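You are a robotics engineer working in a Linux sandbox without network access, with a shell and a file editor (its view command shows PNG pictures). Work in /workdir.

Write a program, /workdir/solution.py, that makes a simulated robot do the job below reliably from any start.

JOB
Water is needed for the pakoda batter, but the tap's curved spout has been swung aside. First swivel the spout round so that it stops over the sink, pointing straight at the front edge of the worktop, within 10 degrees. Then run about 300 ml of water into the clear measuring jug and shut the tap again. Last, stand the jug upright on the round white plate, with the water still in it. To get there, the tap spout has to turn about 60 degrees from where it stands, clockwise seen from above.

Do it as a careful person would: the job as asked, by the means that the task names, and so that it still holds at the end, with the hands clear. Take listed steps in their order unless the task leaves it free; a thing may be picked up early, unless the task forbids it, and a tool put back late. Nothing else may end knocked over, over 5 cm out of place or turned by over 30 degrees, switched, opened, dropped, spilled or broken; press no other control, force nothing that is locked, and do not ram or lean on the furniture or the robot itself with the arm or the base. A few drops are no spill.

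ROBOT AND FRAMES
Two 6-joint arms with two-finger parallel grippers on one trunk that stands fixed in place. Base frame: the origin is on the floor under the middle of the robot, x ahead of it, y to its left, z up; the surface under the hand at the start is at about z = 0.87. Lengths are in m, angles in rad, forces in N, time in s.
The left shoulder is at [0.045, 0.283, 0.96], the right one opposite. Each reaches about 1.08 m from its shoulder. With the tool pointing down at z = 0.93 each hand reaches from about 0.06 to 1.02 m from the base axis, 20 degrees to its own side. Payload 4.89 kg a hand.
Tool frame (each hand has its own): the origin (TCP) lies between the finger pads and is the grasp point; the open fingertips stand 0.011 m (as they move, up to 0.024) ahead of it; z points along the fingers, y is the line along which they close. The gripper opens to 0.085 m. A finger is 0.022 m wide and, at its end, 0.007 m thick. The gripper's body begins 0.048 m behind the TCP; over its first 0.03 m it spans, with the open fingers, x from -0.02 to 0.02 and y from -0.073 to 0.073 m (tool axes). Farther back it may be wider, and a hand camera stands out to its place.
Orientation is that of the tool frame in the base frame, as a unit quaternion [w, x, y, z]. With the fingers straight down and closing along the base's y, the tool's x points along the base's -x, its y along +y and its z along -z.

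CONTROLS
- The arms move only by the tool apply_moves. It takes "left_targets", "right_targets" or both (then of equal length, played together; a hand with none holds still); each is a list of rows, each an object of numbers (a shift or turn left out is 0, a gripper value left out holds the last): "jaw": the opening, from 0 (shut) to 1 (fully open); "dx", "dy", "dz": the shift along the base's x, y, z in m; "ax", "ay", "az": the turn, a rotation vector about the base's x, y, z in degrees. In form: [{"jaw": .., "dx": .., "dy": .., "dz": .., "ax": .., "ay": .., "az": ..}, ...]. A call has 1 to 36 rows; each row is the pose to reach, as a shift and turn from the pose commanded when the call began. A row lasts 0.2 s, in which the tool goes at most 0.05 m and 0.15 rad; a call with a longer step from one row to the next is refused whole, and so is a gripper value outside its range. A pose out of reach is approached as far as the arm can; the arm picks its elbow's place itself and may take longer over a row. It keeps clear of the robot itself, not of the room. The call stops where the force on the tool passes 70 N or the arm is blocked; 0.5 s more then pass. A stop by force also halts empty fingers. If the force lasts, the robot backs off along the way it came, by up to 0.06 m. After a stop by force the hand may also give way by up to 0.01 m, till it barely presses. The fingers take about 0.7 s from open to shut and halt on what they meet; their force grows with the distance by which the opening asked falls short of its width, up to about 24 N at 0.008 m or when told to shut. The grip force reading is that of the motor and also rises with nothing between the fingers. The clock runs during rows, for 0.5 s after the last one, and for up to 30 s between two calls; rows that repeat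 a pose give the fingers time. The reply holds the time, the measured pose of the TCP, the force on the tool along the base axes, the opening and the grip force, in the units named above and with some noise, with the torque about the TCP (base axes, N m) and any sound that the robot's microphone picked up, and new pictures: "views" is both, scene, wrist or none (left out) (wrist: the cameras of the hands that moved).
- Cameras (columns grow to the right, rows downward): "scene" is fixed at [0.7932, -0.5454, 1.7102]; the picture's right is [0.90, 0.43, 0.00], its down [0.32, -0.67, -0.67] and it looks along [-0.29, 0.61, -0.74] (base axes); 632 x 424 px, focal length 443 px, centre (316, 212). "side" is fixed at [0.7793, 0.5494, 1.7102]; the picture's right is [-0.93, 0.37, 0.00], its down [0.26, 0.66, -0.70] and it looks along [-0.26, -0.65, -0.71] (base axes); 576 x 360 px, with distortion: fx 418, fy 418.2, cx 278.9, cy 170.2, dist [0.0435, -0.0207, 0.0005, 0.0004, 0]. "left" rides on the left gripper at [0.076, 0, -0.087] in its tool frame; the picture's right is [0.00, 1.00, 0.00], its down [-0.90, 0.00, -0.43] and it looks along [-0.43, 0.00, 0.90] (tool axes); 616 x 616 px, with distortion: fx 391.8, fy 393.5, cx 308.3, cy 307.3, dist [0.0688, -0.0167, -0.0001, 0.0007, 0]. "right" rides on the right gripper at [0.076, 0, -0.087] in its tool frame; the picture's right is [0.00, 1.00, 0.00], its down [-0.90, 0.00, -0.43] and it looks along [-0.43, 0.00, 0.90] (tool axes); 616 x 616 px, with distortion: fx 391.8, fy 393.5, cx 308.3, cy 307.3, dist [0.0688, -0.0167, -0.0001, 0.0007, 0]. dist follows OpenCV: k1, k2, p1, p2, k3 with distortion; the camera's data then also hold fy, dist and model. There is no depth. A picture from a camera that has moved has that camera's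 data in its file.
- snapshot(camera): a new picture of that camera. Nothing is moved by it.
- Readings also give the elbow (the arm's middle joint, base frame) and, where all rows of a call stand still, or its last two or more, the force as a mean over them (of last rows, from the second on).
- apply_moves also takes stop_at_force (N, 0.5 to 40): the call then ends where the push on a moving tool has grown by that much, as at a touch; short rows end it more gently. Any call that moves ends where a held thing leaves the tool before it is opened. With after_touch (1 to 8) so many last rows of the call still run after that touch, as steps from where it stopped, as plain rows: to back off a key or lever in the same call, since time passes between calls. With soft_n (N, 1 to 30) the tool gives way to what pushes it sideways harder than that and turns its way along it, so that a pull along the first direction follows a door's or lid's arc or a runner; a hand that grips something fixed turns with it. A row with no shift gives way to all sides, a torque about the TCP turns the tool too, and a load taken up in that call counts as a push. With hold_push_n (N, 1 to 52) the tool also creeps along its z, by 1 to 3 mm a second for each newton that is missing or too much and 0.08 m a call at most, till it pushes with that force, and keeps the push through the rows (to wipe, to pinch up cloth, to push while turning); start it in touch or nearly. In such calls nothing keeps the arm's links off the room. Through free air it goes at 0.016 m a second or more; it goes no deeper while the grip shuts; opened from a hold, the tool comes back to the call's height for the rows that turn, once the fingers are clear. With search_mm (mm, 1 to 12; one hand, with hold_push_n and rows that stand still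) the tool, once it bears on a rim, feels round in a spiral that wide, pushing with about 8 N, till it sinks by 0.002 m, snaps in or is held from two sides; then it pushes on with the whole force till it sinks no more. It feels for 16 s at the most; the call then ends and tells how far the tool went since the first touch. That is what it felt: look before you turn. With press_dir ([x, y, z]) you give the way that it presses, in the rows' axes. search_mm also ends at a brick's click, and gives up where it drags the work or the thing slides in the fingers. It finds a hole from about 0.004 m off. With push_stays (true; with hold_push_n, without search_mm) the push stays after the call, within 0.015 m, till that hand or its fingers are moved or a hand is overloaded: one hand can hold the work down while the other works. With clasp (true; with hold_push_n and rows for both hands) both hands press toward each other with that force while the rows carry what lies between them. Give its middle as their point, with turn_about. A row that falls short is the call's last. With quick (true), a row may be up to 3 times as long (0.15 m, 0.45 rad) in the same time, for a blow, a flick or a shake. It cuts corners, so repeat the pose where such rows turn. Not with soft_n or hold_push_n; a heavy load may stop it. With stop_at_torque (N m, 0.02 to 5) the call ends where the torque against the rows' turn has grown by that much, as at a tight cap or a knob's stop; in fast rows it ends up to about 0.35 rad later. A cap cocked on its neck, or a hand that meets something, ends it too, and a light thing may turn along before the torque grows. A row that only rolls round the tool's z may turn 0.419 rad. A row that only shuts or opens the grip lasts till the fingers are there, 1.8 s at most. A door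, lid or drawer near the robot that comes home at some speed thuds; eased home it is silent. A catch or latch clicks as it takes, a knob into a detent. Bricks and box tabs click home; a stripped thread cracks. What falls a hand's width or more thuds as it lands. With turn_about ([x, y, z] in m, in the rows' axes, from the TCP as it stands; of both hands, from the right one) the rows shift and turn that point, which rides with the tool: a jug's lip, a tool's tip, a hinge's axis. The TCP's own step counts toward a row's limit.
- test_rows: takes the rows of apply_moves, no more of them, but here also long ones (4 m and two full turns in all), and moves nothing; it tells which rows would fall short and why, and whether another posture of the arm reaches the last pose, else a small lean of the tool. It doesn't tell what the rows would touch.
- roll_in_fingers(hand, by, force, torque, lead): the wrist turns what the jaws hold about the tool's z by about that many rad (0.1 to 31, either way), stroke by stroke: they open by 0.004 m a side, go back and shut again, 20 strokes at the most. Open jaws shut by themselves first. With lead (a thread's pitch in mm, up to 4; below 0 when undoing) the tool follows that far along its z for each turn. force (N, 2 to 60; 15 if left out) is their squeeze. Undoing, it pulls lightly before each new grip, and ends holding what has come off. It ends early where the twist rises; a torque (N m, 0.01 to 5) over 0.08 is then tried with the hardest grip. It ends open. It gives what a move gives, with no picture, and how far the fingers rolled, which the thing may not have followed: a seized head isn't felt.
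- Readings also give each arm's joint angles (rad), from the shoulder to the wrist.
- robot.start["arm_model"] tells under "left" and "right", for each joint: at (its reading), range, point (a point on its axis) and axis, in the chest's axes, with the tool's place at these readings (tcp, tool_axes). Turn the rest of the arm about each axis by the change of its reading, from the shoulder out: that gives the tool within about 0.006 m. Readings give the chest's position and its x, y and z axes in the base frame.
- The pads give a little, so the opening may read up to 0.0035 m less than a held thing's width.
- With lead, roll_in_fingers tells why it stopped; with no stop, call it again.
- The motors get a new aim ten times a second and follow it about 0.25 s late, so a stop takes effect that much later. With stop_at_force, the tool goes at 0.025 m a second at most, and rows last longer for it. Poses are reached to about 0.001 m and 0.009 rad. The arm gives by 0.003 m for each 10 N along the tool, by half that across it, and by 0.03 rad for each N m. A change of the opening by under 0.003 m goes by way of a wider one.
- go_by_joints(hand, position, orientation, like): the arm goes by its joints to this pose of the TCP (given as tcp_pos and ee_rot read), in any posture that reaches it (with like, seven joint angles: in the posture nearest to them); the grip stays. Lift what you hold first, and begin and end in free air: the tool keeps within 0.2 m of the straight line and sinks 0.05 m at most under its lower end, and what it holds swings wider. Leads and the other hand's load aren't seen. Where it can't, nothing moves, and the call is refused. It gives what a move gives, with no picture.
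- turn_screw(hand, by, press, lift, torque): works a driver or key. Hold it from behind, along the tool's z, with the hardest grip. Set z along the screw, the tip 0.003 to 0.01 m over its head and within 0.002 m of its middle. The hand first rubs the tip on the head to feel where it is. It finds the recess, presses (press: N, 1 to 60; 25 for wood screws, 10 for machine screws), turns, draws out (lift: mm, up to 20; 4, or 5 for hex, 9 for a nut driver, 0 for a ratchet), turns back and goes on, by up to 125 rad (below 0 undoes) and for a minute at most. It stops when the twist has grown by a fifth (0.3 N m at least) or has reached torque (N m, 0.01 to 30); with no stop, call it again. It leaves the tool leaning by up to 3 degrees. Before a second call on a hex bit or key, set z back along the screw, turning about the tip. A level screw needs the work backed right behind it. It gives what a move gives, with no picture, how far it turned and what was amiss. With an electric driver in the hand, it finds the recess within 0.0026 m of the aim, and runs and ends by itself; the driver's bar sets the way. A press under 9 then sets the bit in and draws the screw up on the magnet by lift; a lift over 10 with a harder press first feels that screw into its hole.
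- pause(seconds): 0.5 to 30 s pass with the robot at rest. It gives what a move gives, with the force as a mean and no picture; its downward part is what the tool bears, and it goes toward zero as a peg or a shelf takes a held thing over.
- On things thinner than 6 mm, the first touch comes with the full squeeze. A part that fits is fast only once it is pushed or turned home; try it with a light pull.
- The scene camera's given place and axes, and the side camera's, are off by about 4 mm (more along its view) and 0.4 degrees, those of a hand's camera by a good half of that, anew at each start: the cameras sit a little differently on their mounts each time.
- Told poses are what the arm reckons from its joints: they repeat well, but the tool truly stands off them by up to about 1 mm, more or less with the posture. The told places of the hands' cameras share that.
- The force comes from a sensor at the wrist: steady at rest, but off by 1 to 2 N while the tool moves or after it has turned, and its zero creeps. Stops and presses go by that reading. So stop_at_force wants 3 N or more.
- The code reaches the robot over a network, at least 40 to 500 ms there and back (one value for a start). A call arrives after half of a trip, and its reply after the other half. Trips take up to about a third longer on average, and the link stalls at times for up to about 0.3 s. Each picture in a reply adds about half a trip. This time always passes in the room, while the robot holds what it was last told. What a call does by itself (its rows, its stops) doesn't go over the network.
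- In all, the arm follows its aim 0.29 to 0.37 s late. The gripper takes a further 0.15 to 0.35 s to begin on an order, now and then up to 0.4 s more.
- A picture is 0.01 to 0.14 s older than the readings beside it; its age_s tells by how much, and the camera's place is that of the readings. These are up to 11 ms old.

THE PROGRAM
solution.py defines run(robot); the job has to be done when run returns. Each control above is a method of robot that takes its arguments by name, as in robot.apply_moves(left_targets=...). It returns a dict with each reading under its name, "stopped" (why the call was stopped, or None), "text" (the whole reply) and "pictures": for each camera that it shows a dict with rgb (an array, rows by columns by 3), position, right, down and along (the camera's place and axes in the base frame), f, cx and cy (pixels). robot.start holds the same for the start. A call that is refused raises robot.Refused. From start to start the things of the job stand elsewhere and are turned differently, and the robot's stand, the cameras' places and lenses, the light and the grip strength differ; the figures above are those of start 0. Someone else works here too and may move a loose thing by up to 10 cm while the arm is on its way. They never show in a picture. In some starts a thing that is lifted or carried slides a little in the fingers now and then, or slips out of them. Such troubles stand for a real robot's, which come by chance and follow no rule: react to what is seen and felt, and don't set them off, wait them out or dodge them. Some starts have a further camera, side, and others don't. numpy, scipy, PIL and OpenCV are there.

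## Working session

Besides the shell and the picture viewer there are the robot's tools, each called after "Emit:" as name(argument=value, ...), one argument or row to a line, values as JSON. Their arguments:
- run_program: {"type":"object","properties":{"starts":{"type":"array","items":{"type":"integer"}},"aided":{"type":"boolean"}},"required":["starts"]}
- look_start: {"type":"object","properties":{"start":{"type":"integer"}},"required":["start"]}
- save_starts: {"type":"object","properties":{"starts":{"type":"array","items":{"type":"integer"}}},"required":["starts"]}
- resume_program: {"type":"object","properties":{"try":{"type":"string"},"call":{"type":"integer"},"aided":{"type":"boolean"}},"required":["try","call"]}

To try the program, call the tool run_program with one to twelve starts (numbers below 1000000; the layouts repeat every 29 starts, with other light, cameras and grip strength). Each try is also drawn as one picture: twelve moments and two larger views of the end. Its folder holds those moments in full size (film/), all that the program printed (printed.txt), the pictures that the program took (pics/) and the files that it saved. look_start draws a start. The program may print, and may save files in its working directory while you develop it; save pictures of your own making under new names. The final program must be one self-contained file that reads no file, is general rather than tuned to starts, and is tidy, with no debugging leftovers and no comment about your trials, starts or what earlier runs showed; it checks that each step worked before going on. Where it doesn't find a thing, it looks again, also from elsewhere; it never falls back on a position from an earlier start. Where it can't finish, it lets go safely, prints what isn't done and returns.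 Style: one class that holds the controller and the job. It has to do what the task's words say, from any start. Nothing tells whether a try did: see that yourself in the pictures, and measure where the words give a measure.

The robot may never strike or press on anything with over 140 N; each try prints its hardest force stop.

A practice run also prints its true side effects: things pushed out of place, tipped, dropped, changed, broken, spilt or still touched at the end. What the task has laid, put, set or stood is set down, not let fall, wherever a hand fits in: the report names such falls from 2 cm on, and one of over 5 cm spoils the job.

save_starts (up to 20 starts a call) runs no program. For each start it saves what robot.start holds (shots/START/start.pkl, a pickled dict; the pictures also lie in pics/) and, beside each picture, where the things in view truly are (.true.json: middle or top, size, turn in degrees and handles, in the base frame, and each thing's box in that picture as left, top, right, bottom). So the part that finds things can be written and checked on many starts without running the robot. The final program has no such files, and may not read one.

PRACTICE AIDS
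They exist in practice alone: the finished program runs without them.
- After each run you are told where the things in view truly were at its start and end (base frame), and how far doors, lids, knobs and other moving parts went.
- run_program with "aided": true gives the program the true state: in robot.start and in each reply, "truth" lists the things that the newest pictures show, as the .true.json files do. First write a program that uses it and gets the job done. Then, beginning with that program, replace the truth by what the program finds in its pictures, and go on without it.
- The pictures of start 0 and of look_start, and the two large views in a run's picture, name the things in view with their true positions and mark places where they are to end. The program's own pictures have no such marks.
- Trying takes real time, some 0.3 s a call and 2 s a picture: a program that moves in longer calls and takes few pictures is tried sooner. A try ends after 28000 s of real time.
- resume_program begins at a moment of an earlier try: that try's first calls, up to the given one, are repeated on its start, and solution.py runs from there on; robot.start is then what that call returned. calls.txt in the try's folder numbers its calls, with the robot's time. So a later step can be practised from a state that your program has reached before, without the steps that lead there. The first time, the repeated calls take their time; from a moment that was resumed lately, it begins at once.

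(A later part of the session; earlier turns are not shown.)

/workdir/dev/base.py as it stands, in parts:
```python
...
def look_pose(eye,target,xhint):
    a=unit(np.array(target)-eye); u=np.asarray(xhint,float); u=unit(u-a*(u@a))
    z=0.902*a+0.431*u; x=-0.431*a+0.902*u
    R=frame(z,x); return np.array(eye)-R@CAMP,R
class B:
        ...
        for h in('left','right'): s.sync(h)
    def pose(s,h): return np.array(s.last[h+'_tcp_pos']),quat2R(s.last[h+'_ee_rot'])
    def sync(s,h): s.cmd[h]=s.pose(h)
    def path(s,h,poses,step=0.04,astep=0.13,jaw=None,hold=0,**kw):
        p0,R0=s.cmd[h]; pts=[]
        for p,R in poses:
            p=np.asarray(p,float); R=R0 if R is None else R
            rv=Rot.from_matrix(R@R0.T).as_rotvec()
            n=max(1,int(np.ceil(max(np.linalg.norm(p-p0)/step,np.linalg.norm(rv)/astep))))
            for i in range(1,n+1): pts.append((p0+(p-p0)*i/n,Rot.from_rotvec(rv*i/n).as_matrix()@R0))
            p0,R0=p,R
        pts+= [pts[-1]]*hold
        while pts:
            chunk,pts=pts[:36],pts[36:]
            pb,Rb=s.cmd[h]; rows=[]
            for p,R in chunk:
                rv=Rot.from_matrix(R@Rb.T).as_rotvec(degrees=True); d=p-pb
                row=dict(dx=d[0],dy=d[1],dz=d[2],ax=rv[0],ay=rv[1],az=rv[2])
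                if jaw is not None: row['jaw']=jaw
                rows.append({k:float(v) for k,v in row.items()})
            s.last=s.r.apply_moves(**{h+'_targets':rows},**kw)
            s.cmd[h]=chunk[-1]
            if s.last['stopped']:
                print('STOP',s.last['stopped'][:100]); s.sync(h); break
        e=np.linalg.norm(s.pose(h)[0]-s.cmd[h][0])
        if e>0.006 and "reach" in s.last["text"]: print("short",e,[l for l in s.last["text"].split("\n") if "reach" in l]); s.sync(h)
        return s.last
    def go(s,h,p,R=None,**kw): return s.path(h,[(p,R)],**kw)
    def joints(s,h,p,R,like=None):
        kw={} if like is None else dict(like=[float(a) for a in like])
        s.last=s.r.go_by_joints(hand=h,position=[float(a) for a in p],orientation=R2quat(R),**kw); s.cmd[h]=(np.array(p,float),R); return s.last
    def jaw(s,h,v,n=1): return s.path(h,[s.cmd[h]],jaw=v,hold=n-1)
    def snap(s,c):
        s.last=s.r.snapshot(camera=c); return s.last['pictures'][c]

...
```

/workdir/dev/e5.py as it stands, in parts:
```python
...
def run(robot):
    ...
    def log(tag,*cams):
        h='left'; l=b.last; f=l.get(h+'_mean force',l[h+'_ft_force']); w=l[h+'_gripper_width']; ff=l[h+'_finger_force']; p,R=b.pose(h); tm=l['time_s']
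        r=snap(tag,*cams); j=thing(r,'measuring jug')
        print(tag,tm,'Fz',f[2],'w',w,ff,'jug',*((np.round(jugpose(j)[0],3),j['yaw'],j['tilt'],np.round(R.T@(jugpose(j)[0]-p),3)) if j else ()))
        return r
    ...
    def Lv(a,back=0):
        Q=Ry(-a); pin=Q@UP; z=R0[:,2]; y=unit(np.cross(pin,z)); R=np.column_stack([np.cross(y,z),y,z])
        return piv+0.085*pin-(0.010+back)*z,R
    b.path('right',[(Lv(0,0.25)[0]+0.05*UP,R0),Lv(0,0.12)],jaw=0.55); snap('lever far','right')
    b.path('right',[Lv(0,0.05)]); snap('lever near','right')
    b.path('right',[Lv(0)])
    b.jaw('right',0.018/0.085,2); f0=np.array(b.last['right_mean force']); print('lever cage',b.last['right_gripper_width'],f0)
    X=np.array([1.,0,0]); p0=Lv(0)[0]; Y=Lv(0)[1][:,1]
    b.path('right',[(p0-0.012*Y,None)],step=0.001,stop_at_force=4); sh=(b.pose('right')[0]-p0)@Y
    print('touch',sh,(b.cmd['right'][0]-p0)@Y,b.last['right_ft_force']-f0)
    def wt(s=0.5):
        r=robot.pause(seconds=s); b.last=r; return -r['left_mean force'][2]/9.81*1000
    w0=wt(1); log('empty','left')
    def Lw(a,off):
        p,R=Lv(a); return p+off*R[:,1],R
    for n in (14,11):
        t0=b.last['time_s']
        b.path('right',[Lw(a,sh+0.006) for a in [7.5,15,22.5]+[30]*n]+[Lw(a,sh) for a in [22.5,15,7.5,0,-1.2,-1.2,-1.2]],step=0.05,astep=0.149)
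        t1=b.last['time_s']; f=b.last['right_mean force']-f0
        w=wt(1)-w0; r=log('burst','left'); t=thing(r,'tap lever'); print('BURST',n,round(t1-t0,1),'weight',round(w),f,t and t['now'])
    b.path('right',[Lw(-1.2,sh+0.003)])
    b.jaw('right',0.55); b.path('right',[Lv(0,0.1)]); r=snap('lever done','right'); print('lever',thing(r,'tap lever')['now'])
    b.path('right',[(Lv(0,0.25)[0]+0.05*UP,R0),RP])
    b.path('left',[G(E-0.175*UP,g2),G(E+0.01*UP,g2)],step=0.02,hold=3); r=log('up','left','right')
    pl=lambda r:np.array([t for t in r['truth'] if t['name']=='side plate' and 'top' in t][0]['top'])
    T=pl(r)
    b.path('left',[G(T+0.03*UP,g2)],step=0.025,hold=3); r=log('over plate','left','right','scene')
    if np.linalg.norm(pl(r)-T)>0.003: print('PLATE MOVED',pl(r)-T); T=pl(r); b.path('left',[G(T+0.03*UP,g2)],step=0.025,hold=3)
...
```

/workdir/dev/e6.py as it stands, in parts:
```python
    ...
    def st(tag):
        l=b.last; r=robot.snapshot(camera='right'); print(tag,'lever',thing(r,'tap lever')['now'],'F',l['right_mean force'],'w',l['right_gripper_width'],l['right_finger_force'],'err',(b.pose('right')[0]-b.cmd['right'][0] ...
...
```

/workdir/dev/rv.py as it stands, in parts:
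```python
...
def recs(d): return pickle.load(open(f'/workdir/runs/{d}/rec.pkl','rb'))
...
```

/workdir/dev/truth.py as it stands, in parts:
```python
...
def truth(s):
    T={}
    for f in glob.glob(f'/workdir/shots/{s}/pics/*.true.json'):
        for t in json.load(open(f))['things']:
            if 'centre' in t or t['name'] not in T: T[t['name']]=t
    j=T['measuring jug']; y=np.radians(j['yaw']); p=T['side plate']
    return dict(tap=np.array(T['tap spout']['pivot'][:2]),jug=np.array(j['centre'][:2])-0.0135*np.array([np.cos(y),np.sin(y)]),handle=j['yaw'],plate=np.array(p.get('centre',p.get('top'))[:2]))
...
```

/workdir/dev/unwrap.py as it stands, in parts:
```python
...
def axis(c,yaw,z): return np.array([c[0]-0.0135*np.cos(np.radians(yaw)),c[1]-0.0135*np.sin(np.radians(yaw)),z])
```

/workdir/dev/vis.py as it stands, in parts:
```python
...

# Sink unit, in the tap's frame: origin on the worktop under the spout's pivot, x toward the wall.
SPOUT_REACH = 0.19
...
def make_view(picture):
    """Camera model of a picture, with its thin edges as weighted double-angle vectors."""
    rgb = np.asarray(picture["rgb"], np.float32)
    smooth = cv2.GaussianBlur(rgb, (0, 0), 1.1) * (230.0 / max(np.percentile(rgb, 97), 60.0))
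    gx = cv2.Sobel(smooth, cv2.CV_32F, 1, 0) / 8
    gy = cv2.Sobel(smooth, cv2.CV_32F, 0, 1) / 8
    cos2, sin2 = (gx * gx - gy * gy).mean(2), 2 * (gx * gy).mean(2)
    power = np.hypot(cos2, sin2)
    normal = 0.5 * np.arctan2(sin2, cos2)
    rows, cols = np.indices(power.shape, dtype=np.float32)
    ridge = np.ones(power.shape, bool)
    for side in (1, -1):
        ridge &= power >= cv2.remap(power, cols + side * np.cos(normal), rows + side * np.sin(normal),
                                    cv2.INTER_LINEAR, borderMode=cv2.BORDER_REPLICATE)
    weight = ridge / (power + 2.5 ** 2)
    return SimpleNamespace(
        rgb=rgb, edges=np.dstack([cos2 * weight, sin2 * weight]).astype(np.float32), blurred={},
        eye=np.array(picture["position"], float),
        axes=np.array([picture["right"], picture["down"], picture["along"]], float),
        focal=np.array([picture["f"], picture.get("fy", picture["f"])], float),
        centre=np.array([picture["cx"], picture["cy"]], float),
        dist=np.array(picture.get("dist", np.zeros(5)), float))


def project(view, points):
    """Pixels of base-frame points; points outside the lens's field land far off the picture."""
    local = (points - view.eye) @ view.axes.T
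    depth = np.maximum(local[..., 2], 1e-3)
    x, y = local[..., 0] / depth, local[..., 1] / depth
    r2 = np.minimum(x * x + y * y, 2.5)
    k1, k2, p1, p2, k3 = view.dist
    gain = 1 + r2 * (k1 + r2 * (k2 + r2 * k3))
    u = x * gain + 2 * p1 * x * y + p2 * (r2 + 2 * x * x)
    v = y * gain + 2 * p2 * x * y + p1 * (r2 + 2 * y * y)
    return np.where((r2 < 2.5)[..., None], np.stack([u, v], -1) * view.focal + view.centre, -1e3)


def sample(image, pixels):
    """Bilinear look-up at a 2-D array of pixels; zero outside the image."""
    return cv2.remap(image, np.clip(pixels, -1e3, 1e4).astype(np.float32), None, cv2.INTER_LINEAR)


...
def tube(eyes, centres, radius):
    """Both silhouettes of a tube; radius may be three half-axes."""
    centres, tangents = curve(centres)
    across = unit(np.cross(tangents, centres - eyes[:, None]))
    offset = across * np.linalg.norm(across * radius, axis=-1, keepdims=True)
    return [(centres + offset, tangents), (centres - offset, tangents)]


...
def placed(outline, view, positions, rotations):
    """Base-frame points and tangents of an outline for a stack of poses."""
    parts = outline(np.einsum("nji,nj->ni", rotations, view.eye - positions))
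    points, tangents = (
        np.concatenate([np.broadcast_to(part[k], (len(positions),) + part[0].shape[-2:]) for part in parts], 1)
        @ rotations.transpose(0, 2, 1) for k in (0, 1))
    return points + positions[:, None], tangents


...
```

```bash
cd /workdir && cat > dev/main.py <<'E'
"""Swivel the tap's spout over the sink, run 300 ml into the jug and stand the jug on the plate.

Things are found by fitting their outlines to the edges in the pictures. The right hand turns
the spout and works the lever. The left hand pinches the jug's wall at the rim, and its camera
follows the jug in the fingers and reads the water level. Lengths are in m, angles in degrees.
"""
from types import SimpleNamespace

import cv2
import numpy as np
from scipy.ndimage import gaussian_filter1d
from scipy.spatial.transform import Rotation

UP = np.array([0.0, 0.0, 1.0])
WORKTOP_Z = 0.87
WANTED_ML = 300.0

# The robot.
SHOULDERS = {"left": np.array([0.06, 0.42, 0.96]), "right": np.array([0.06, -0.42, 0.96])}
TOOL_DOWN = np.diag([-1.0, 1.0, -1.0])
CAMERA_PLACE = np.array([0.076, 0.0, -0.087])
CAMERA_LEAN = 25.5
FULL_OPENING = 0.085
MAX_ROWS = 36

# The sink unit, in the tap's frame: origin on the worktop under the spout's pivot, x toward the wall.
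SPOUT_REACH = 0.19
SPOUT_BEND_Z = 0.253
SPOUT_OUTLET_Z = 0.204
PIPE_RADIUS = 0.011
LEVER_HUB = np.array([0.0, -0.0585, 0.052])
LEVER_PIN = np.array([[0.0, 0.0, 0.014], [0.0, -0.008, 0.104]])
LEVER_OPEN = 20.0
LEVER_PRESSED_SHUT = -5.0
SINK_FLOOR_Z = -0.172
SINK_ENTRY = np.array([-0.28, -0.06, 0.0])
FLOW_GUESS = 0.34  # ml for each degree of the lever and each row that it stays there

# The jug, in its own frame: origin in the middle of its foot, x toward the handle.
JUG_HEIGHT = 0.145
JUG_MARK_HEIGHTS = (0.003, 0.0195, 0.0355, 0.051, 0.0655, 0.0795)
JUG_MARK_ML = (0.0, 125.0, 250.0, 375.0, 500.0, 625.0)
WATER_LEVELS = np.arange(0.006, 0.075, 0.00025)
PINCH_RADIUS = 0.057
CARRY_HEIGHT = 0.035

PLATE_RADIUS = 0.10
PLATE_RIM_Z = 0.019
PLATE_FLAT_Z = 0.006

FINE = 0.001  # tolerance at which a finished fit is judged


# ---------------------------------------------------------------- geometry

def unit(vector):
    vector = np.asarray(vector, float)
    return vector / (np.linalg.norm(vector, axis=-1, keepdims=True) + 1e-12)


def turn(axis, degrees):
    """Rotation matrix, or a stack of them, about the x, y or z axis."""
    vectors = np.asarray(degrees, float)[..., None] * np.eye(3)["xyz".index(axis)]
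    return Rotation.from_rotvec(vectors, degrees=True).as_matrix()


def wrap(degrees):
    return (degrees + 180.0) % 360.0 - 180.0


def bearing_of(vector):
    return np.degrees(np.arctan2(vector[1], vector[0]))


def compose(outer, inner):
    """Poses are pairs of a position and a rotation matrix."""
    return outer[0] + outer[1] @ inner[0], outer[1] @ inner[1]


def inverse(pose):
    return -pose[1].T @ pose[0], pose[1].T


def raised(pose, height):
    return pose[0] + height * UP, pose[1]


def drawn_back(pose, distance):
    return pose[0] - distance * pose[1][:, 2], pose[1]


def pointing(heading, pitch):
    """Tool rotation with the fingers along this heading, pitched down, and the camera underneath."""
    return turn("z", heading) @ turn("y", pitch - 90) @ TOOL_DOWN


def camera_pose(eye, target):
    """Tool pose that puts the hand's camera at eye and has it look at target."""
    sight = unit(target - eye)
    rotation = pointing(bearing_of(sight), np.degrees(np.arcsin(-sight[2])) + CAMERA_LEAN)
    return eye - rotation @ CAMERA_PLACE, rotation


def reach_margin(hand, pose):
    """How much further the arm could stretch at this pose."""
    wrist = drawn_back(pose, 0.242)[0] - SHOULDERS[hand]
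    swing = np.degrees(np.arcsin(min(0.1333 / np.hypot(wrist[0], wrist[1]), 1.0)))
    outward, across, _ = turn("z", bearing_of(wrist) + (swing if hand == "left" else -swing)).T
    forearm_end = wrist - 0.0997 * unit(np.cross(pose[1][:, 2], across))
    return 0.817 - np.hypot(forearm_end @ outward, forearm_end[2])


def interpolate(start, waypoints, step):
    poses = []
    for end in waypoints:
        shift = end[0] - start[0]
        spin = Rotation.from_matrix(end[1] @ start[1].T).as_rotvec()
        count = int(np.ceil(max(np.linalg.norm(shift) / step, np.linalg.norm(spin) / 0.12, 1)))
        poses += [(start[0] + share * shift, Rotation.from_rotvec(share * spin).as_matrix() @ start[1])
                  for share in np.arange(1, count + 1) / count]
        start = end
    return poses


def grid(*axes):
    return np.stack(np.meshgrid(*axes, indexing="ij"), -1).reshape(-1, len(axes))


def span(half_width, step):
    count = int(round(half_width / step))
    return step * np.arange(-count, count + 1)


# ---------------------------------------------------------------- pictures

def make_view(picture):
    """Camera model of a picture, with its thin edges as weighted double-angle vectors."""
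    rgb = np.asarray(picture["rgb"], np.float32)
    smooth = cv2.GaussianBlur(rgb, (0, 0), 1.1) * np.float32(230 / max(np.percentile(rgb, 97), 60))
    gx = cv2.Sobel(smooth, cv2.CV_32F, 1, 0) / 8
    gy = cv2.Sobel(smooth, cv2.CV_32F, 0, 1) / 8
    cos2, sin2 = (gx * gx - gy * gy).mean(2), 2 * (gx * gy).mean(2)
    power, normal = np.hypot(cos2, sin2), np.arctan2(sin2, cos2) / 2
    rows, cols = np.indices(power.shape, dtype=np.float32)
    ridge = np.ones(power.shape, bool)
    for side in (1, -1):
        ridge &= power >= cv2.remap(power, cols + side * np.cos(normal), rows + side * np.sin(normal),
                                    cv2.INTER_LINEAR, borderMode=cv2.BORDER_REPLICATE)
    weight = ridge / (power + 2.5 ** 2)
    return SimpleNamespace(
        rgb=rgb, edges=np.dstack([cos2 * weight, sin2 * weight]).astype(np.float32), blurred={},
        eye=np.array(picture["position"], float),
        axes=np.array([picture["right"], picture["down"], picture["along"]], float),
        focal=np.array([picture["f"], picture.get("fy", picture["f"])], float),
        centre=np.array([picture["cx"], picture["cy"]], float),
        dist=np.array(picture.get("dist", np.zeros(5)), float))


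def project(view, points):
    """Pixels of base-frame points; points outside the lens's field land far off the picture."""
    local = (points - view.eye) @ view.axes.T
    depth = np.maximum(local[..., 2], 1e-3)
    x, y = local[..., 0] / depth, local[..., 1] / depth
    r2 = np.minimum(x * x + y * y, 2.5)
    k1, k2, p1, p2, k3 = view.dist
    gain = 1 + r2 * (k1 + r2 * (k2 + r2 * k3))
    u = x * gain + 2 * p1 * x * y + p2 * (r2 + 2 * x * x)
    v = y * gain + 2 * p2 * x * y + p1 * (r2 + 2 * y * y)
    return np.where((r2 < 2.5)[..., None], np.stack([u, v], -1) * view.focal + view.centre, -1e3)


def sample(image, pixels):
    """Bilinear look-up at a 2-D array of pixels; zero outside the image."""
    return cv2.remap(image, pixels.astype(np.float32), None, cv2.INTER_LINEAR)


def edge_match(view, points, tangents, blur):
    """How well each outline point lies on an edge of its own direction (about 0 to 1)."""
    if blur not in view.blurred:
        view.blurred[blur] = cv2.GaussianBlur(view.edges, (0, 0), blur) * np.float32(blur * np.sqrt(2 * np.pi))
    pixels = project(view, points)
    along = unit(project(view, points + 0.001 * tangents) - pixels)
    found = sample(view.blurred[blur], pixels)
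    tx, ty = along[..., 0], along[..., 1]
    return np.clip(found[..., 0] * (ty * ty - tx * tx) - 2 * found[..., 1] * tx * ty, -0.3, 1.1)


# ---------------------------------------------------------------- outlines
# An outline maps eye positions (n, 3) in a thing's own frame to a list of (points, tangents).

def curve(points):
    points = np.asarray(points, float)
    return points, unit(np.gradient(points, axis=-2))


def round_points(bearings, radius, height):
    bearings, radius, height = np.broadcast_arrays(np.radians(bearings), radius, height)
    return np.stack([radius * np.cos(bearings), radius * np.sin(bearings), height], -1)


def rectangle(x0, x1, y0, y1, height, corner):
    return ([curve(np.linspace([x0 + corner, y, height], [x1 - corner, y, height], 14)) for y in (y0, y1)]
            + [curve(np.linspace([x, y0 + corner, height], [x, y1 - corner, height], 14)) for x in (x0, x1)])


def tube(eyes, centres, radius):
    """Both silhouettes of a tube; radius may be three half-axes."""
    centres, tangents = curve(centres)
    across = unit(np.cross(tangents, centres - eyes[:, None]))
    offset = across * np.linalg.norm(across * radius, axis=-1, keepdims=True)
    return [(centres + offset, tangents), (centres - offset, tangents)]


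def riser_line():
    return np.linspace([0, 0, 0.10], [0, 0, SPOUT_BEND_Z], 10)


def spout_line():
    angle, bend = np.radians(np.linspace(20, 180, 22)), SPOUT_REACH / 2
    arc = np.stack([bend * (np.cos(angle) - 1), 0 * angle, SPOUT_BEND_Z + bend * np.sin(angle)], -1)
    drop = np.linspace([-SPOUT_REACH, 0, SPOUT_BEND_Z - 0.01], [-SPOUT_REACH, 0, SPOUT_OUTLET_Z + 0.005], 4)
    return np.vstack([riser_line(), arc, drop])


def sink_outline(eyes):
    return (rectangle(-0.460, 0.042, -0.266, 0.266, 0.002, 0.03)
            + rectangle(-0.422, -0.058, -0.228, 0.228, 0.004, 0.05) + tube(eyes, riser_line(), PIPE_RADIUS))


def spout_outline(eyes):
    return tube(eyes, spout_line(), PIPE_RADIUS)


def lever_outline(eyes):
    return tube(eyes, np.linspace(*LEVER_PIN, 24), np.linspace(0.0052, 0.0045, 24)[:, None])


def plate_outline(eyes):
    return [curve(round_points(np.arange(0, 360, 7.5), PLATE_RADIUS, PLATE_RIM_Z))]


def jug_radius(height):
    return 0.0502 + 0.009 * height / JUG_HEIGHT


def jug_curve(bearings, radius, height, lip=0.011):
    """Curve on the jug, bulging at the pouring lip opposite the handle."""
    bulge = np.sin(np.clip(1 - np.abs(wrap(bearings - 180)) / 35, 0, 1) * np.pi / 2) ** 2
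    bulge = bulge * np.clip((height - 0.11) / (JUG_HEIGHT - 0.11), 0, 1) ** 2
    return curve(round_points(bearings, radius + lip * bulge, height))


def jug_wall(eyes, lip=0.011):
    """The two side silhouettes and the near part of the foot."""
    facing = bearing_of(eyes.T)[:, None]
    ratio = jug_radius(eyes[:, 2]) / np.hypot(eyes[:, 0], eyes[:, 1])
    half = np.degrees(np.arccos(np.clip(ratio, -1, 0.95)))[:, None]
    heights = np.linspace(0.008, 0.125, 14)
    return ([jug_curve(facing + side * half, jug_radius(heights), heights, lip) for side in (1, -1)]
            + [jug_curve(facing + half * np.linspace(-1, 1, 18), 0.0498, 0.001)])


def jug_body_outline(eyes):
    """The jug without handle and lip, the same from all sides."""
    return jug_wall(eyes, 0.0) + [jug_curve(np.arange(0, 360, 10.0), 0.0596, JUG_HEIGHT, 0.0)]


def jug_outline(eyes):
    handle = [[0.066, 0, 0.131], [0.074, 0, 0.131], [0.082, 0, 0.129], [0.089, 0, 0.124], [0.093, 0, 0.116]]
    handle += [[0.0935, 0, z] for z in np.linspace(0.106, 0.032, 9)]
    return (jug_wall(eyes) + [jug_curve(np.arange(0, 360, 6.0), 0.0596, JUG_HEIGHT)]
            + tube(eyes, handle, np.array([0.0055, 0.0115, 0.0055])))


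def held_jug_outline(eyes):
    """What the hand's own camera sees of the jug in its fingers: the wall and the near rim."""
    facing = bearing_of(eyes.T)[:, None]
    return jug_wall(eyes) + [jug_curve(facing + np.linspace(-57, 57, 32), 0.058, JUG_HEIGHT),
                             jug_curve(facing + np.linspace(-92, 92, 26), 0.0596, JUG_HEIGHT - 0.001)]


# ---------------------------------------------------------------- fitting

def placed(outline, view, positions, rotations):
    """Base-frame points and tangents of an outline, for a stack of poses."""
    parts = outline(np.einsum("nji,nj->ni", rotations, view.eye - positions))
    points, tangents = (
        np.concatenate([np.broadcast_to(part[k], (len(positions),) + part[0].shape[-2:]) for part in parts], 1)
        @ rotations.transpose(0, 2, 1) for k in (0, 1))
    return points + positions[:, None], tangents


def match(views, outline, positions, rotations, tolerance):
    """Mean edge match for each view and pose, forgiving errors of about `tolerance`."""
    scores = np.zeros((len(views), len(positions)))
    for index, view in enumerate(views):
        wanted = tolerance * view.focal[0] / max(np.linalg.norm(positions.mean(0) - view.eye), 0.2)
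        blur = min((1.2, 2.0, 3.2, 5.0, 8.0, 13.0), key=lambda size: abs(np.log(size / wanted)))
        for first in range(0, len(positions), 1000):
            block = slice(first, first + 1000)
            points, tangents = placed(outline, view, positions[block], rotations[block])
            scores[index, block] = edge_match(view, points, tangents, blur).mean(1)
    return scores


def fit(views, outline, pose_of, candidates, spread, tolerance, keep=1, likely=np.inf):
    """Refine the best few candidates from coarse to fine; return the best parameters and their match.

    pose_of maps parameters (n, k) to positions and rotations. `likely` gives, for each parameter,
    the distance from zero that is cheap; the default prefers none.
    """
    def score(parameters, forgiven):
        penalty = 0.004 * ((parameters / likely) ** 2).sum(1)
        return match(views, outline, *pose_of(parameters), forgiven).mean(0) - penalty

    candidates, spread = np.atleast_2d(candidates), np.asarray(spread, float)
    ranks = score(candidates, tolerance)
    random = np.random.default_rng(0)
    results = []
    for _ in range(keep):
        best, cover = candidates[ranks.argmax()], np.diag(spread ** 2)
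        ranks[(np.abs(candidates - best) <= 2.5 * spread).all(1)] = -np.inf
        for scale in np.geomspace(1.0, 0.1, 12):
            trials = random.multivariate_normal(best, cover, 50 * len(spread))
            elite = trials[np.argsort(-score(trials, tolerance * scale))[:5 * len(spread)]]
            cover = 0.35 * cover + 0.65 * (elite - best).T @ (elite - best) / len(elite)
            best = elite.mean(0)
        results.append(best)
    best = results[score(np.array(results), 2 * FINE).argmax()]
    return best, match(views, outline, *pose_of(best[None]), FINE).mean()


def locate(views, outline, height, candidates):
    """Find a thing that stands at this height; candidates hold x, y and perhaps a turn.

    The cameras disagree by a few millimetres, so after a joint search each view is fitted alone.
    Returns the weighted mean of those fits and the match in each view.
    """
    def pose_of(parameters):
        turns = parameters[:, 2] if parameters.shape[1] > 2 else np.zeros(len(parameters))
        return np.column_stack([parameters[:, :2], np.full(len(parameters), height)]), turn("z", turns)

    spread = np.array([0.008, 0.008, 1.5])[:np.shape(candidates)[1]]
    joint, _ = fit(views, outline, pose_of, candidates, spread, 0.008, keep=min(4, len(candidates)))
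    fits, scores = map(np.array, zip(*[fit([view], outline, pose_of, joint, spread / 2, 0.004) for view in views]))
    distances = np.array([np.linalg.norm(view.eye - [joint[0], joint[1], height]) for view in views])
    weights = np.clip(scores - 0.2, 1e-3, 0.3) ** 2 / (0.003 + 0.006 * distances) ** 2
    return weights @ fits / weights.sum(), scores


def best_turn(views, outline, pose, axis, angles, slack=0.006, tolerance=0.002):
    """The turn about the pose's own axis that fits best, each view being free to shift by `slack`."""
    shifts = span(slack, slack / 2)
    trials = grid(angles, shifts, shifts, shifts[1:-1])
    scores = match(views, outline, pose[0] + trials[:, 1:], pose[1] @ turn(axis, trials[:, 0]), tolerance)
    profile = scores.reshape(len(views), len(angles), -1).max(2).mean(0)
    return angles[profile.argmax()], profile.max()


def water_profile(view, jug):
    """For each level, how sharply the jug's far wall turns from white above to teal below."""
    eye, upright = jug[1].T @ (view.eye - jug[0]), jug[1][2]
    bearings = bearing_of(eye) + np.arange(135, 226.0)
    heights = WATER_LEVELS[:, None] - round_points(bearings, 0.051, 0.0) @ upright / upright[2]
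    points = jug[0] + round_points(bearings, jug_radius(heights) - 0.0017, heights) @ jug[1].T
    redness = np.log(sample(view.rgb, project(view, points)) + 5) @ [1.0, -0.5, -0.5]
    steps = 7.5 * gaussian_filter1d(gaussian_filter1d(redness, 3, axis=1), 3, axis=0, order=1, mode="nearest")
    return np.median(steps, axis=1)


def water_in(profile):
    """Millilitres that a water profile shows, or None where it has no clear water line."""
    level = WATER_LEVELS[profile.argmax()]
    rival = profile[np.abs(WATER_LEVELS - level) > 0.004].max()
    if profile.max() < max(0.007, 1.5 * rival):
        return None
    return float(np.interp(level, JUG_MARK_HEIGHTS, JUG_MARK_ML))


def lever_angles(dose):
    """Lever angles, row by row, that open and shut the tap and add up to `dose` degrees."""
    for count in range(1, MAX_ROWS - 4):
        rows = np.arange(count)
        angles = np.minimum(LEVER_OPEN, 7.0 * np.minimum(rows + 1, count - rows))
        if angles.sum() >= dose:
            break
    return angles * min(1.0, dose / angles.sum())


class JugFiller:
    """The controller and the job. A step that fails raises RuntimeError."""

    def __init__(self, robot):
        self.robot = robot
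        self.reply = robot.start
        self.commanded = {hand: self.pose(hand) for hand in SHOULDERS}
        self.room_cameras = [name for name in ("scene", "side") if name in robot.start["pictures"]]
        self.tap = None         # pose of the tap's frame
        self.plate = None       # middle of the plate's flat
        self.hold = None        # how the jug sits in the left hand, while it does
        self.on_lever = False
        self.water = 0.0        # ml in the jug
        self.flow = FLOW_GUESS
        self.to_do = ["turn the spout", "fill the jug", "stand the jug on the plate"]

    # ------------------------------------------------------------ controller

    def pose(self, hand):
        w, x, y, z = self.reply[hand + "_ee_rot"]
        return np.array(self.reply[hand + "_tcp_pos"], float), Rotation.from_quat([x, y, z, w]).as_matrix()

    def play(self, hand, poses, jaw=None, **options):
        """Send one call of rows; return why it was stopped, if it was."""
        origin, rows = self.commanded[hand], []
        for position, rotation in poses:
            spin = Rotation.from_matrix(rotation @ origin[1].T).as_rotvec(degrees=True)
            row = dict(zip(("dx", "dy", "dz", "ax", "ay", "az"), map(float, [*(position - origin[0]), *spin])))
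            rows.append(row if jaw is None else dict(row, jaw=jaw / FULL_OPENING))
        self.reply = self.robot.apply_moves(**{hand + "_targets": rows}, **options)
        self.commanded[hand] = self.pose(hand) if self.reply["stopped"] else poses[-1]
        return self.reply["stopped"]

    def move(self, hand, *waypoints, step=0.04, jaw=None, touch=None):
        """Go through the waypoints; with `touch` (N), stop at a touch and tell whether there was one."""
        poses = interpolate(self.commanded[hand], waypoints, step)
        poses.append(poses[-1])
        options = {} if touch is None else {"stop_at_force": touch}
        for first in range(0, len(poses), MAX_ROWS):
            stopped = self.play(hand, poses[first:first + MAX_ROWS], jaw, **options)
            if stopped and touch is None:
                raise RuntimeError(f"the {hand} hand was stopped: {stopped}")
            if stopped:
                return True
        self.commanded[hand] = self.pose(hand)
        if np.linalg.norm(self.pose(hand)[0] - poses[-1][0]) > 0.02:
            raise RuntimeError(f"the {hand} hand fell short of its aim")
        return False

    def set_jaw(self, hand, opening):
        self.play(hand, [self.commanded[hand]] * 3, opening)
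        return self.reply[hand + "_gripper_width"]

    def pause(self, seconds):
        self.reply = self.robot.pause(seconds=seconds)

    def look(self, *cameras):
        return [make_view(self.robot.snapshot(camera=name)["pictures"][name]) for name in cameras]

    def aim_camera(self, hand, eye, target):
        """Look at target from eye, or from as near to it as the arm comfortably reaches."""
        while reach_margin(hand, camera_pose(eye, target)) < 0.02:
            eye = eye + 0.01 * unit((SHOULDERS[hand] - eye) * [1, 1, 0])
        self.move(hand, camera_pose(eye, target), jaw=FULL_OPENING)

    def at_tap(self, x, y, z):
        return self.tap[0] + self.tap[1] @ [x, y, z]

    def watch_tap(self, shift=0.0):
        self.aim_camera("left", self.at_tap(-0.52, 0.25 - shift, 0.38 + shift / 2), self.at_tap(-0.12, -0.03, 0.12))

    def watch_worktop(self, shift=0.0):
        eye = np.array([0.36, -0.52, 1.27]) + shift * np.array([1.0, -0.6, 0.6])
        self.aim_camera("right", eye, self.at_tap(-0.31, -0.375, 0.03))

    # ------------------------------------------------------------ the spout

    def find_tap(self):
        views = [make_view(picture) for picture in self.robot.start["pictures"].values()]
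        places = grid(np.arange(0.65, 1.15, 0.012), np.arange(-0.2, 0.6, 0.012), span(9, 3))
        for side in (0.25, 0.05, 0.45):
            found, scores = locate(views, sink_outline, WORKTOP_Z, places)
            if scores.max() > 0.3:
                self.tap = np.array([found[0], found[1], WORKTOP_Z]), turn("z", found[2])
                self.watch_tap()
                views = self.look("left") + views
                found, scores = locate(views, sink_outline, WORKTOP_Z, [found])
                if scores[0] > 0.3:
                    self.tap = np.array([found[0], found[1], WORKTOP_Z]), turn("z", found[2])
                    return
            self.aim_camera("left", np.array([0.38, side + 0.1, 1.38]), np.array([0.72, side, WORKTOP_Z]))
            views = self.look("left", *self.room_cameras)
        raise RuntimeError("the sink was not found")

    def spout_angle(self):
        """Degrees by which the spout stands anticlockwise from pointing at the front edge."""
        for shift in (0.06, 0.12, 0.0):
            views = self.look("left", "right", *self.room_cameras)
            angle, score = best_turn(views, spout_outline, self.tap, "z", span(99, 1.5))
            if score > 0.35:
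                return angle
            self.watch_tap(shift)
        raise RuntimeError("the spout was not found")

    def spout_grip(self, angle):
        pipe = self.at_tap(*turn("z", angle) @ [-SPOUT_REACH, 0, SPOUT_BEND_Z - 0.015])
        return drawn_back((pipe, self.tap[1] @ pointing(20 + angle / 3, 32)), 0.004)

    def turn_spout(self):
        """Take the pipe loosely between the fingers and lead it round its pivot."""
        self.watch_worktop()
        angle = self.spout_angle()
        for _ in range(3):
            if abs(angle) <= 4:
                break
            self.move("right", drawn_back(self.spout_grip(angle), 0.12), jaw=FULL_OPENING)
            if not self.move("right", self.spout_grip(angle), touch=10):
                self.set_jaw("right", 2 * PIPE_RADIUS + 0.004)
                arc = np.linspace(angle, -0.7 * np.sign(angle), 2 + int(abs(angle) / 5))
                self.move("right", *map(self.spout_grip, arc[1:]))
                self.set_jaw("right", FULL_OPENING)
            self.move("right", drawn_back(self.pose("right"), 0.12))
            angle = self.spout_angle()
        self.watch_worktop()
        if abs(angle) > 7:
            raise RuntimeError(f"the spout still stands {angle:.0f} degrees off")
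        print(f"The spout stands {angle:.1f} degrees from straight.")

    # ------------------------------------------------------------ finding the jug and the plate

    def worktop_places(self):
        places = grid(np.arange(-0.56, 0.0, 0.012), np.arange(-0.8, -0.15, 0.012))
        return self.tap[0][:2] + places @ self.tap[1][:2, :2].T

    def find_plate(self, *hands):
        for shift in (0.08, 0.16, 0.0):
            views = self.look(*hands, *self.room_cameras)
            found, scores = locate(views, plate_outline, WORKTOP_Z, self.worktop_places())
            if np.sort(scores)[-2:].mean() > 0.45:
                self.plate = np.array([found[0], found[1], WORKTOP_Z + PLATE_FLAT_Z])
                return
            self.watch_worktop(shift)
        raise RuntimeError("the plate was not found")

    def jug_foot(self, views, near=None):
        """Where the jug stands upright: close to `near`, else on the worktop or in the sink. Or None."""
        if near is None:
            in_sink = grid(np.arange(-0.38, -0.1, 0.012), span(0.18, 0.012))
            areas = [(WORKTOP_Z, self.worktop_places()),
                     (WORKTOP_Z + SINK_FLOOR_Z, self.tap[0][:2] + in_sink @ self.tap[1][:2, :2].T)]
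        else:
            areas = [(near[2], near[:2] + grid(span(0.13, 0.01), span(0.13, 0.01)))]
        for height, places in areas:
            found, scores = locate(views, jug_body_outline, height, places)
            if scores.max() > 0.42:
                return np.array([found[0], found[1], height])
        return None

    def find_jug(self):
        """Pose of the standing jug, taken with the left camera close above it."""
        for shift in (0.0, 0.08, 0.16, 0.0):
            self.watch_worktop(shift)
            foot = self.jug_foot(self.look("right", "left", *self.room_cameras))
            if foot is None:
                self.watch_tap(shift + 0.08)
                continue
            jug = self.inspect_jug(foot)
            if jug is not None:
                return jug
        raise RuntimeError("the jug was not found standing upright")

    def inspect_jug(self, foot):
        eye = foot + self.tap[1] @ [-0.19, 0.14, 0.36]
        if foot[2] < WORKTOP_Z - 0.05:
            eye = self.at_tap(-0.45, 0.1, 0.33)
        self.aim_camera("left", eye, foot + 0.07 * UP)
        for _ in range(6):
            views = self.look("left", "right", "scene")
            before, foot = foot, self.jug_foot(views[:1], foot)
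            if foot is None:
                return None
            if np.linalg.norm(foot - before) < 0.012:
                handle, _ = best_turn(views, jug_outline, (foot, np.eye(3)), "z", np.arange(-180, 180, 4.0))
                return foot, turn("z", handle)
            self.pause(0.5)
        return None

    # ------------------------------------------------------------ holding the jug

    def spout_clearance(self, pose):
        """Gap between the left hand, with its wrist and camera, and the spout."""
        parts = np.vstack([np.linspace([0, 0, -0.07], [0, 0, -0.28], 8), CAMERA_PLACE])
        radii = np.append(np.linspace(0.045, 0.06, 8), 0.035)
        pipe = self.tap[0] + spout_line() @ self.tap[1].T
        distances = np.linalg.norm((pose[0] + parts @ pose[1].T)[:, None] - pipe, axis=2)
        return (distances - radii[:, None]).min() - PIPE_RADIUS

    def plan_pinch(self, jug):
        """Pose of the hand in the jug's frame: as steep as the arm reaches, clear of handle and lip."""
        handle = bearing_of(jug[1][:, 0])
        for pitch, depth in ((90, 0.026), (80, 0.025), (70, 0.023), (60, 0.019), (50, 0.016)):
            choices = []
            for bearing, side in grid(np.arange(60, 235, 5), [1, -1]):
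                free_wall = abs(wrap(2 * (bearing - handle))) / 2
                heading = wrap(bearing + 90 * side)
                at_wall = np.array([PINCH_RADIUS, 0, JUG_HEIGHT - depth]), turn("y", 4) @ pointing(90 * side, pitch)
                hand = compose((jug[0], turn("z", bearing)), at_wall)
                margin = reach_margin("left", raised(hand, 0.07))
                if free_wall >= 52 and -140 <= heading <= 60 and margin > 0.02 and self.spout_clearance(hand) > 0.005:
                    merit = 1000 * min(margin, 0.05) - 0.1 * abs(heading + 40) + 0.3 * min(free_wall, 75)
                    choices.append((merit, compose(inverse(jug), hand)))
            if choices:
                return max(choices, key=lambda choice: choice[0])[1]
        raise RuntimeError("the jug stands out of the left hand's reach")

    def fit_in_hand(self, view, seat, candidates, spread, likely):
        """The jug's pose in the tool frame, as a shift and turn about the fingers from `seat`, and its match."""
        hand = self.pose("left")

        def pose_of(parameters):
            spins = Rotation.from_rotvec(parameters[:, 3:], degrees=True).as_matrix()
            return hand[0] + (spins @ seat[0] + parameters[:, :3]) @ hand[1].T, hand[1] @ spins @ seat[1]

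        best, score = fit([view], held_jug_outline, pose_of, candidates, spread, 0.003, 3, np.array(likely))
        position, rotation = pose_of(best[None])
        return compose(inverse(hand), (position[0], rotation[0])), score

    def settle_over(self, jug, pinch):
        """Bring the open fingers over the rim; return the jug's pose once it stays put, None if it has left."""
        self.move("left", raised(compose(jug, pinch), 0.07), jaw=0.04)
        for attempt in range(4):
            foot = self.jug_foot(self.look("left"), jug[0])
            if foot is None or np.linalg.norm(foot - jug[0]) > 0.012:
                return None
            steady, jug = np.linalg.norm(foot - jug[0]) < 0.002, (foot, jug[1])
            if steady and attempt > 0:
                return jug
            self.pause(0.5)
        return None

    def pinch(self, jug):
        """Try to take the jug by its wall; tell whether that worked."""
        pinch = self.plan_pinch(jug)
        jug = self.settle_over(jug, pinch)
        if jug is None:
            return False
        hand = compose(jug, pinch)
        self.move("left", raised(hand, 0.055))
        if not self.move("left", hand, touch=6):
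            foot = self.jug_foot(self.look("left"), jug[0])
            if foot is not None and np.linalg.norm(foot - jug[0]) < 0.012 and 0.002 < self.set_jaw("left", 0) < 0.012:
                offsets = span(0.006, 0.003)
                seen, score = self.fit_in_hand(
                    self.look("left")[0], inverse(pinch), grid(offsets, offsets, offsets, [0], [0], span(8, 4)),
                    [0.002, 0.0015, 0.002, 1, 1, 1.5], [0.004, 0.003, 0.004, 1.5, 1.5, 5])
                if score > 0.35:
                    self.hold = SimpleNamespace(planned=inverse(pinch), first_seen=seen, seen=seen, view=None)
                    return True
        self.release_jug()
        return False

    def pick_jug(self):
        for _ in range(5):
            if self.pinch(self.find_jug()):
                self.move("left", raised(self.pose("left"), CARRY_HEIGHT), step=0.012)
                self.check_hold()
                return
            self.move("left", raised(self.pose("left"), 0.06))
        raise RuntimeError("the jug could not be gripped")

    def jug_in_hand(self):
        """The jug's pose in the tool frame: as it was gripped, with the slide seen since."""
        return compose(compose(self.hold.seen, inverse(self.hold.first_seen)), self.hold.planned)

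    def held_jug(self):
        return compose(self.pose("left"), self.jug_in_hand())

    def check_hold(self):
        """See that the jug is still in the fingers, and how far it has slid there."""
        for _ in range(2):
            self.hold.view = self.look("left")[0]
            slides = grid(span(0.012, 0.003), [0], np.arange(-0.003, 0.034, 0.003), [0], span(26, 2), span(3, 3))
            seen, score = self.fit_in_hand(self.hold.view, self.hold.first_seen, slides,
                                           [0.002, 0.0007, 0.002, 0.7, 1.5, 1.5], [0.01, 0.001, 0.015, 2, 15, 4])
            if self.reply["left_gripper_width"] < 0.0015:
                break
            if score > 0.33:
                self.hold.seen = seen
                return
            self.pause(0.5)
        raise RuntimeError("the jug has left the fingers")

    def hand_for(self, foot, facing=None):
        """Hand pose that has the jug upright at `foot`, with the hand on the side given by `facing`."""
        in_hand = self.jug_in_hand()
        if facing is None:
            facing = bearing_of(self.pose("left")[0] - compose(self.held_jug(), (JUG_HEIGHT * UP, np.eye(3)))[0])
        hand = inverse(in_hand)
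        return compose((foot, turn("z", facing - bearing_of(hand[0]))), hand)

    def carry(self, *feet, facing=None):
        self.move("left", *[self.hand_for(foot, facing) for foot in feet], step=0.025)
        self.check_hold()

    def set_jug_down(self, place):
        """Lower the jug, which hangs just above this place, until it stands; then let go."""
        self.move("left", self.hand_for(place + 0.014 * UP), step=0.008)
        if not self.move("left", self.hand_for(place - 0.016 * UP), step=0.002, touch=4):
            raise RuntimeError("the jug touched nothing on its way down")
        self.release_jug()

    def release_jug(self):
        self.set_jaw("left", 0.04)
        self.hold = None
        self.move("left", raised(self.pose("left"), 0.08), step=0.02)

    def over_sink(self, position):
        x, y, _ = self.tap[1].T @ (position - self.tap[0])
        return -0.422 < x < -0.058 and abs(y) < 0.228

    def sink_facing(self):
        """Side of the jug on which the hand stays clear of the spout and of the other arm."""
        jug_side = self.jug_in_hand()[0][1] > 0
        return bearing_of(self.tap[1][:, 0]) + (190 if jug_side else 140)

    # ------------------------------------------------------------ the water

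    def bring_under_tap(self):
        facing = self.sink_facing()
        entry, low = self.at_tap(*SINK_ENTRY), (SINK_FLOOR_Z + 0.03) * UP
        foot = self.held_jug()[0]
        if not self.over_sink(foot):
            x, y, _ = self.tap[1].T @ (foot - self.tap[0])
            if x > -0.18:
                self.carry(self.at_tap(-0.18, y, CARRY_HEIGHT))
            self.carry(entry + CARRY_HEIGHT * UP, facing=facing)
            self.carry(entry + low, facing=facing)
        outlet = self.at_tap(-SPOUT_REACH, 0, 0)
        for _ in range(3):
            self.carry(outlet + low + turn("z", facing) @ [0.022, 0, 0], facing=facing)
            mouth = compose(self.held_jug(), (JUG_HEIGHT * UP, np.eye(3)))[0]
            if np.linalg.norm((mouth - outlet)[:2]) < 0.032:
                return
        raise RuntimeError("the jug is not under the spout")

    def lever_grip(self, angle):
        """Right hand's pose on the lever's pin; the hand keeps its pitch and rolls with the pin."""
        pin = self.tap[1] @ turn("y", -angle) @ UP
        for pitch in (30, 26, 22):
            fingers = self.tap[1] @ pointing(33, pitch)
            shut = self.at_tap(*LEVER_HUB + [0, -0.0065, 0.085]), fingers
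            if reach_margin("right", drawn_back(shut, 0.01)) > 0.015:
                break
        closing = unit(np.cross(pin, fingers[:, 2]))
        rotation = np.column_stack([np.cross(closing, fingers[:, 2]), closing, fingers[:, 2]])
        return drawn_back((self.at_tap(*LEVER_HUB + [0, -0.0065, 0]) + 0.085 * pin, rotation), 0.01)

    def lever_angle(self):
        """How far the lever stands open, seen by the right hand in front of it."""
        for back in (0.07, 0.13, 0.10):
            hub = self.at_tap(*LEVER_HUB), self.tap[1]
            angle, score = best_turn(self.look("right"), lever_outline, hub, "y", np.arange(-42, 5, 0.5), 0.008, FINE)
            if score > 0.45:
                return -angle
            self.move("right", drawn_back(self.lever_grip(0), back))
        raise RuntimeError("the lever was not found")

    def take_lever(self, angle):
        if self.move("right", self.lever_grip(angle), touch=10):
            self.move("right", drawn_back(self.pose("right"), 0.1))
            raise RuntimeError("the right hand met something on its way to the lever")
        self.on_lever = True
        if not 0.006 < self.set_jaw("right", 0) < 0.018:
            raise RuntimeError("the lever is not between the fingers")

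    def work_lever(self, angles):
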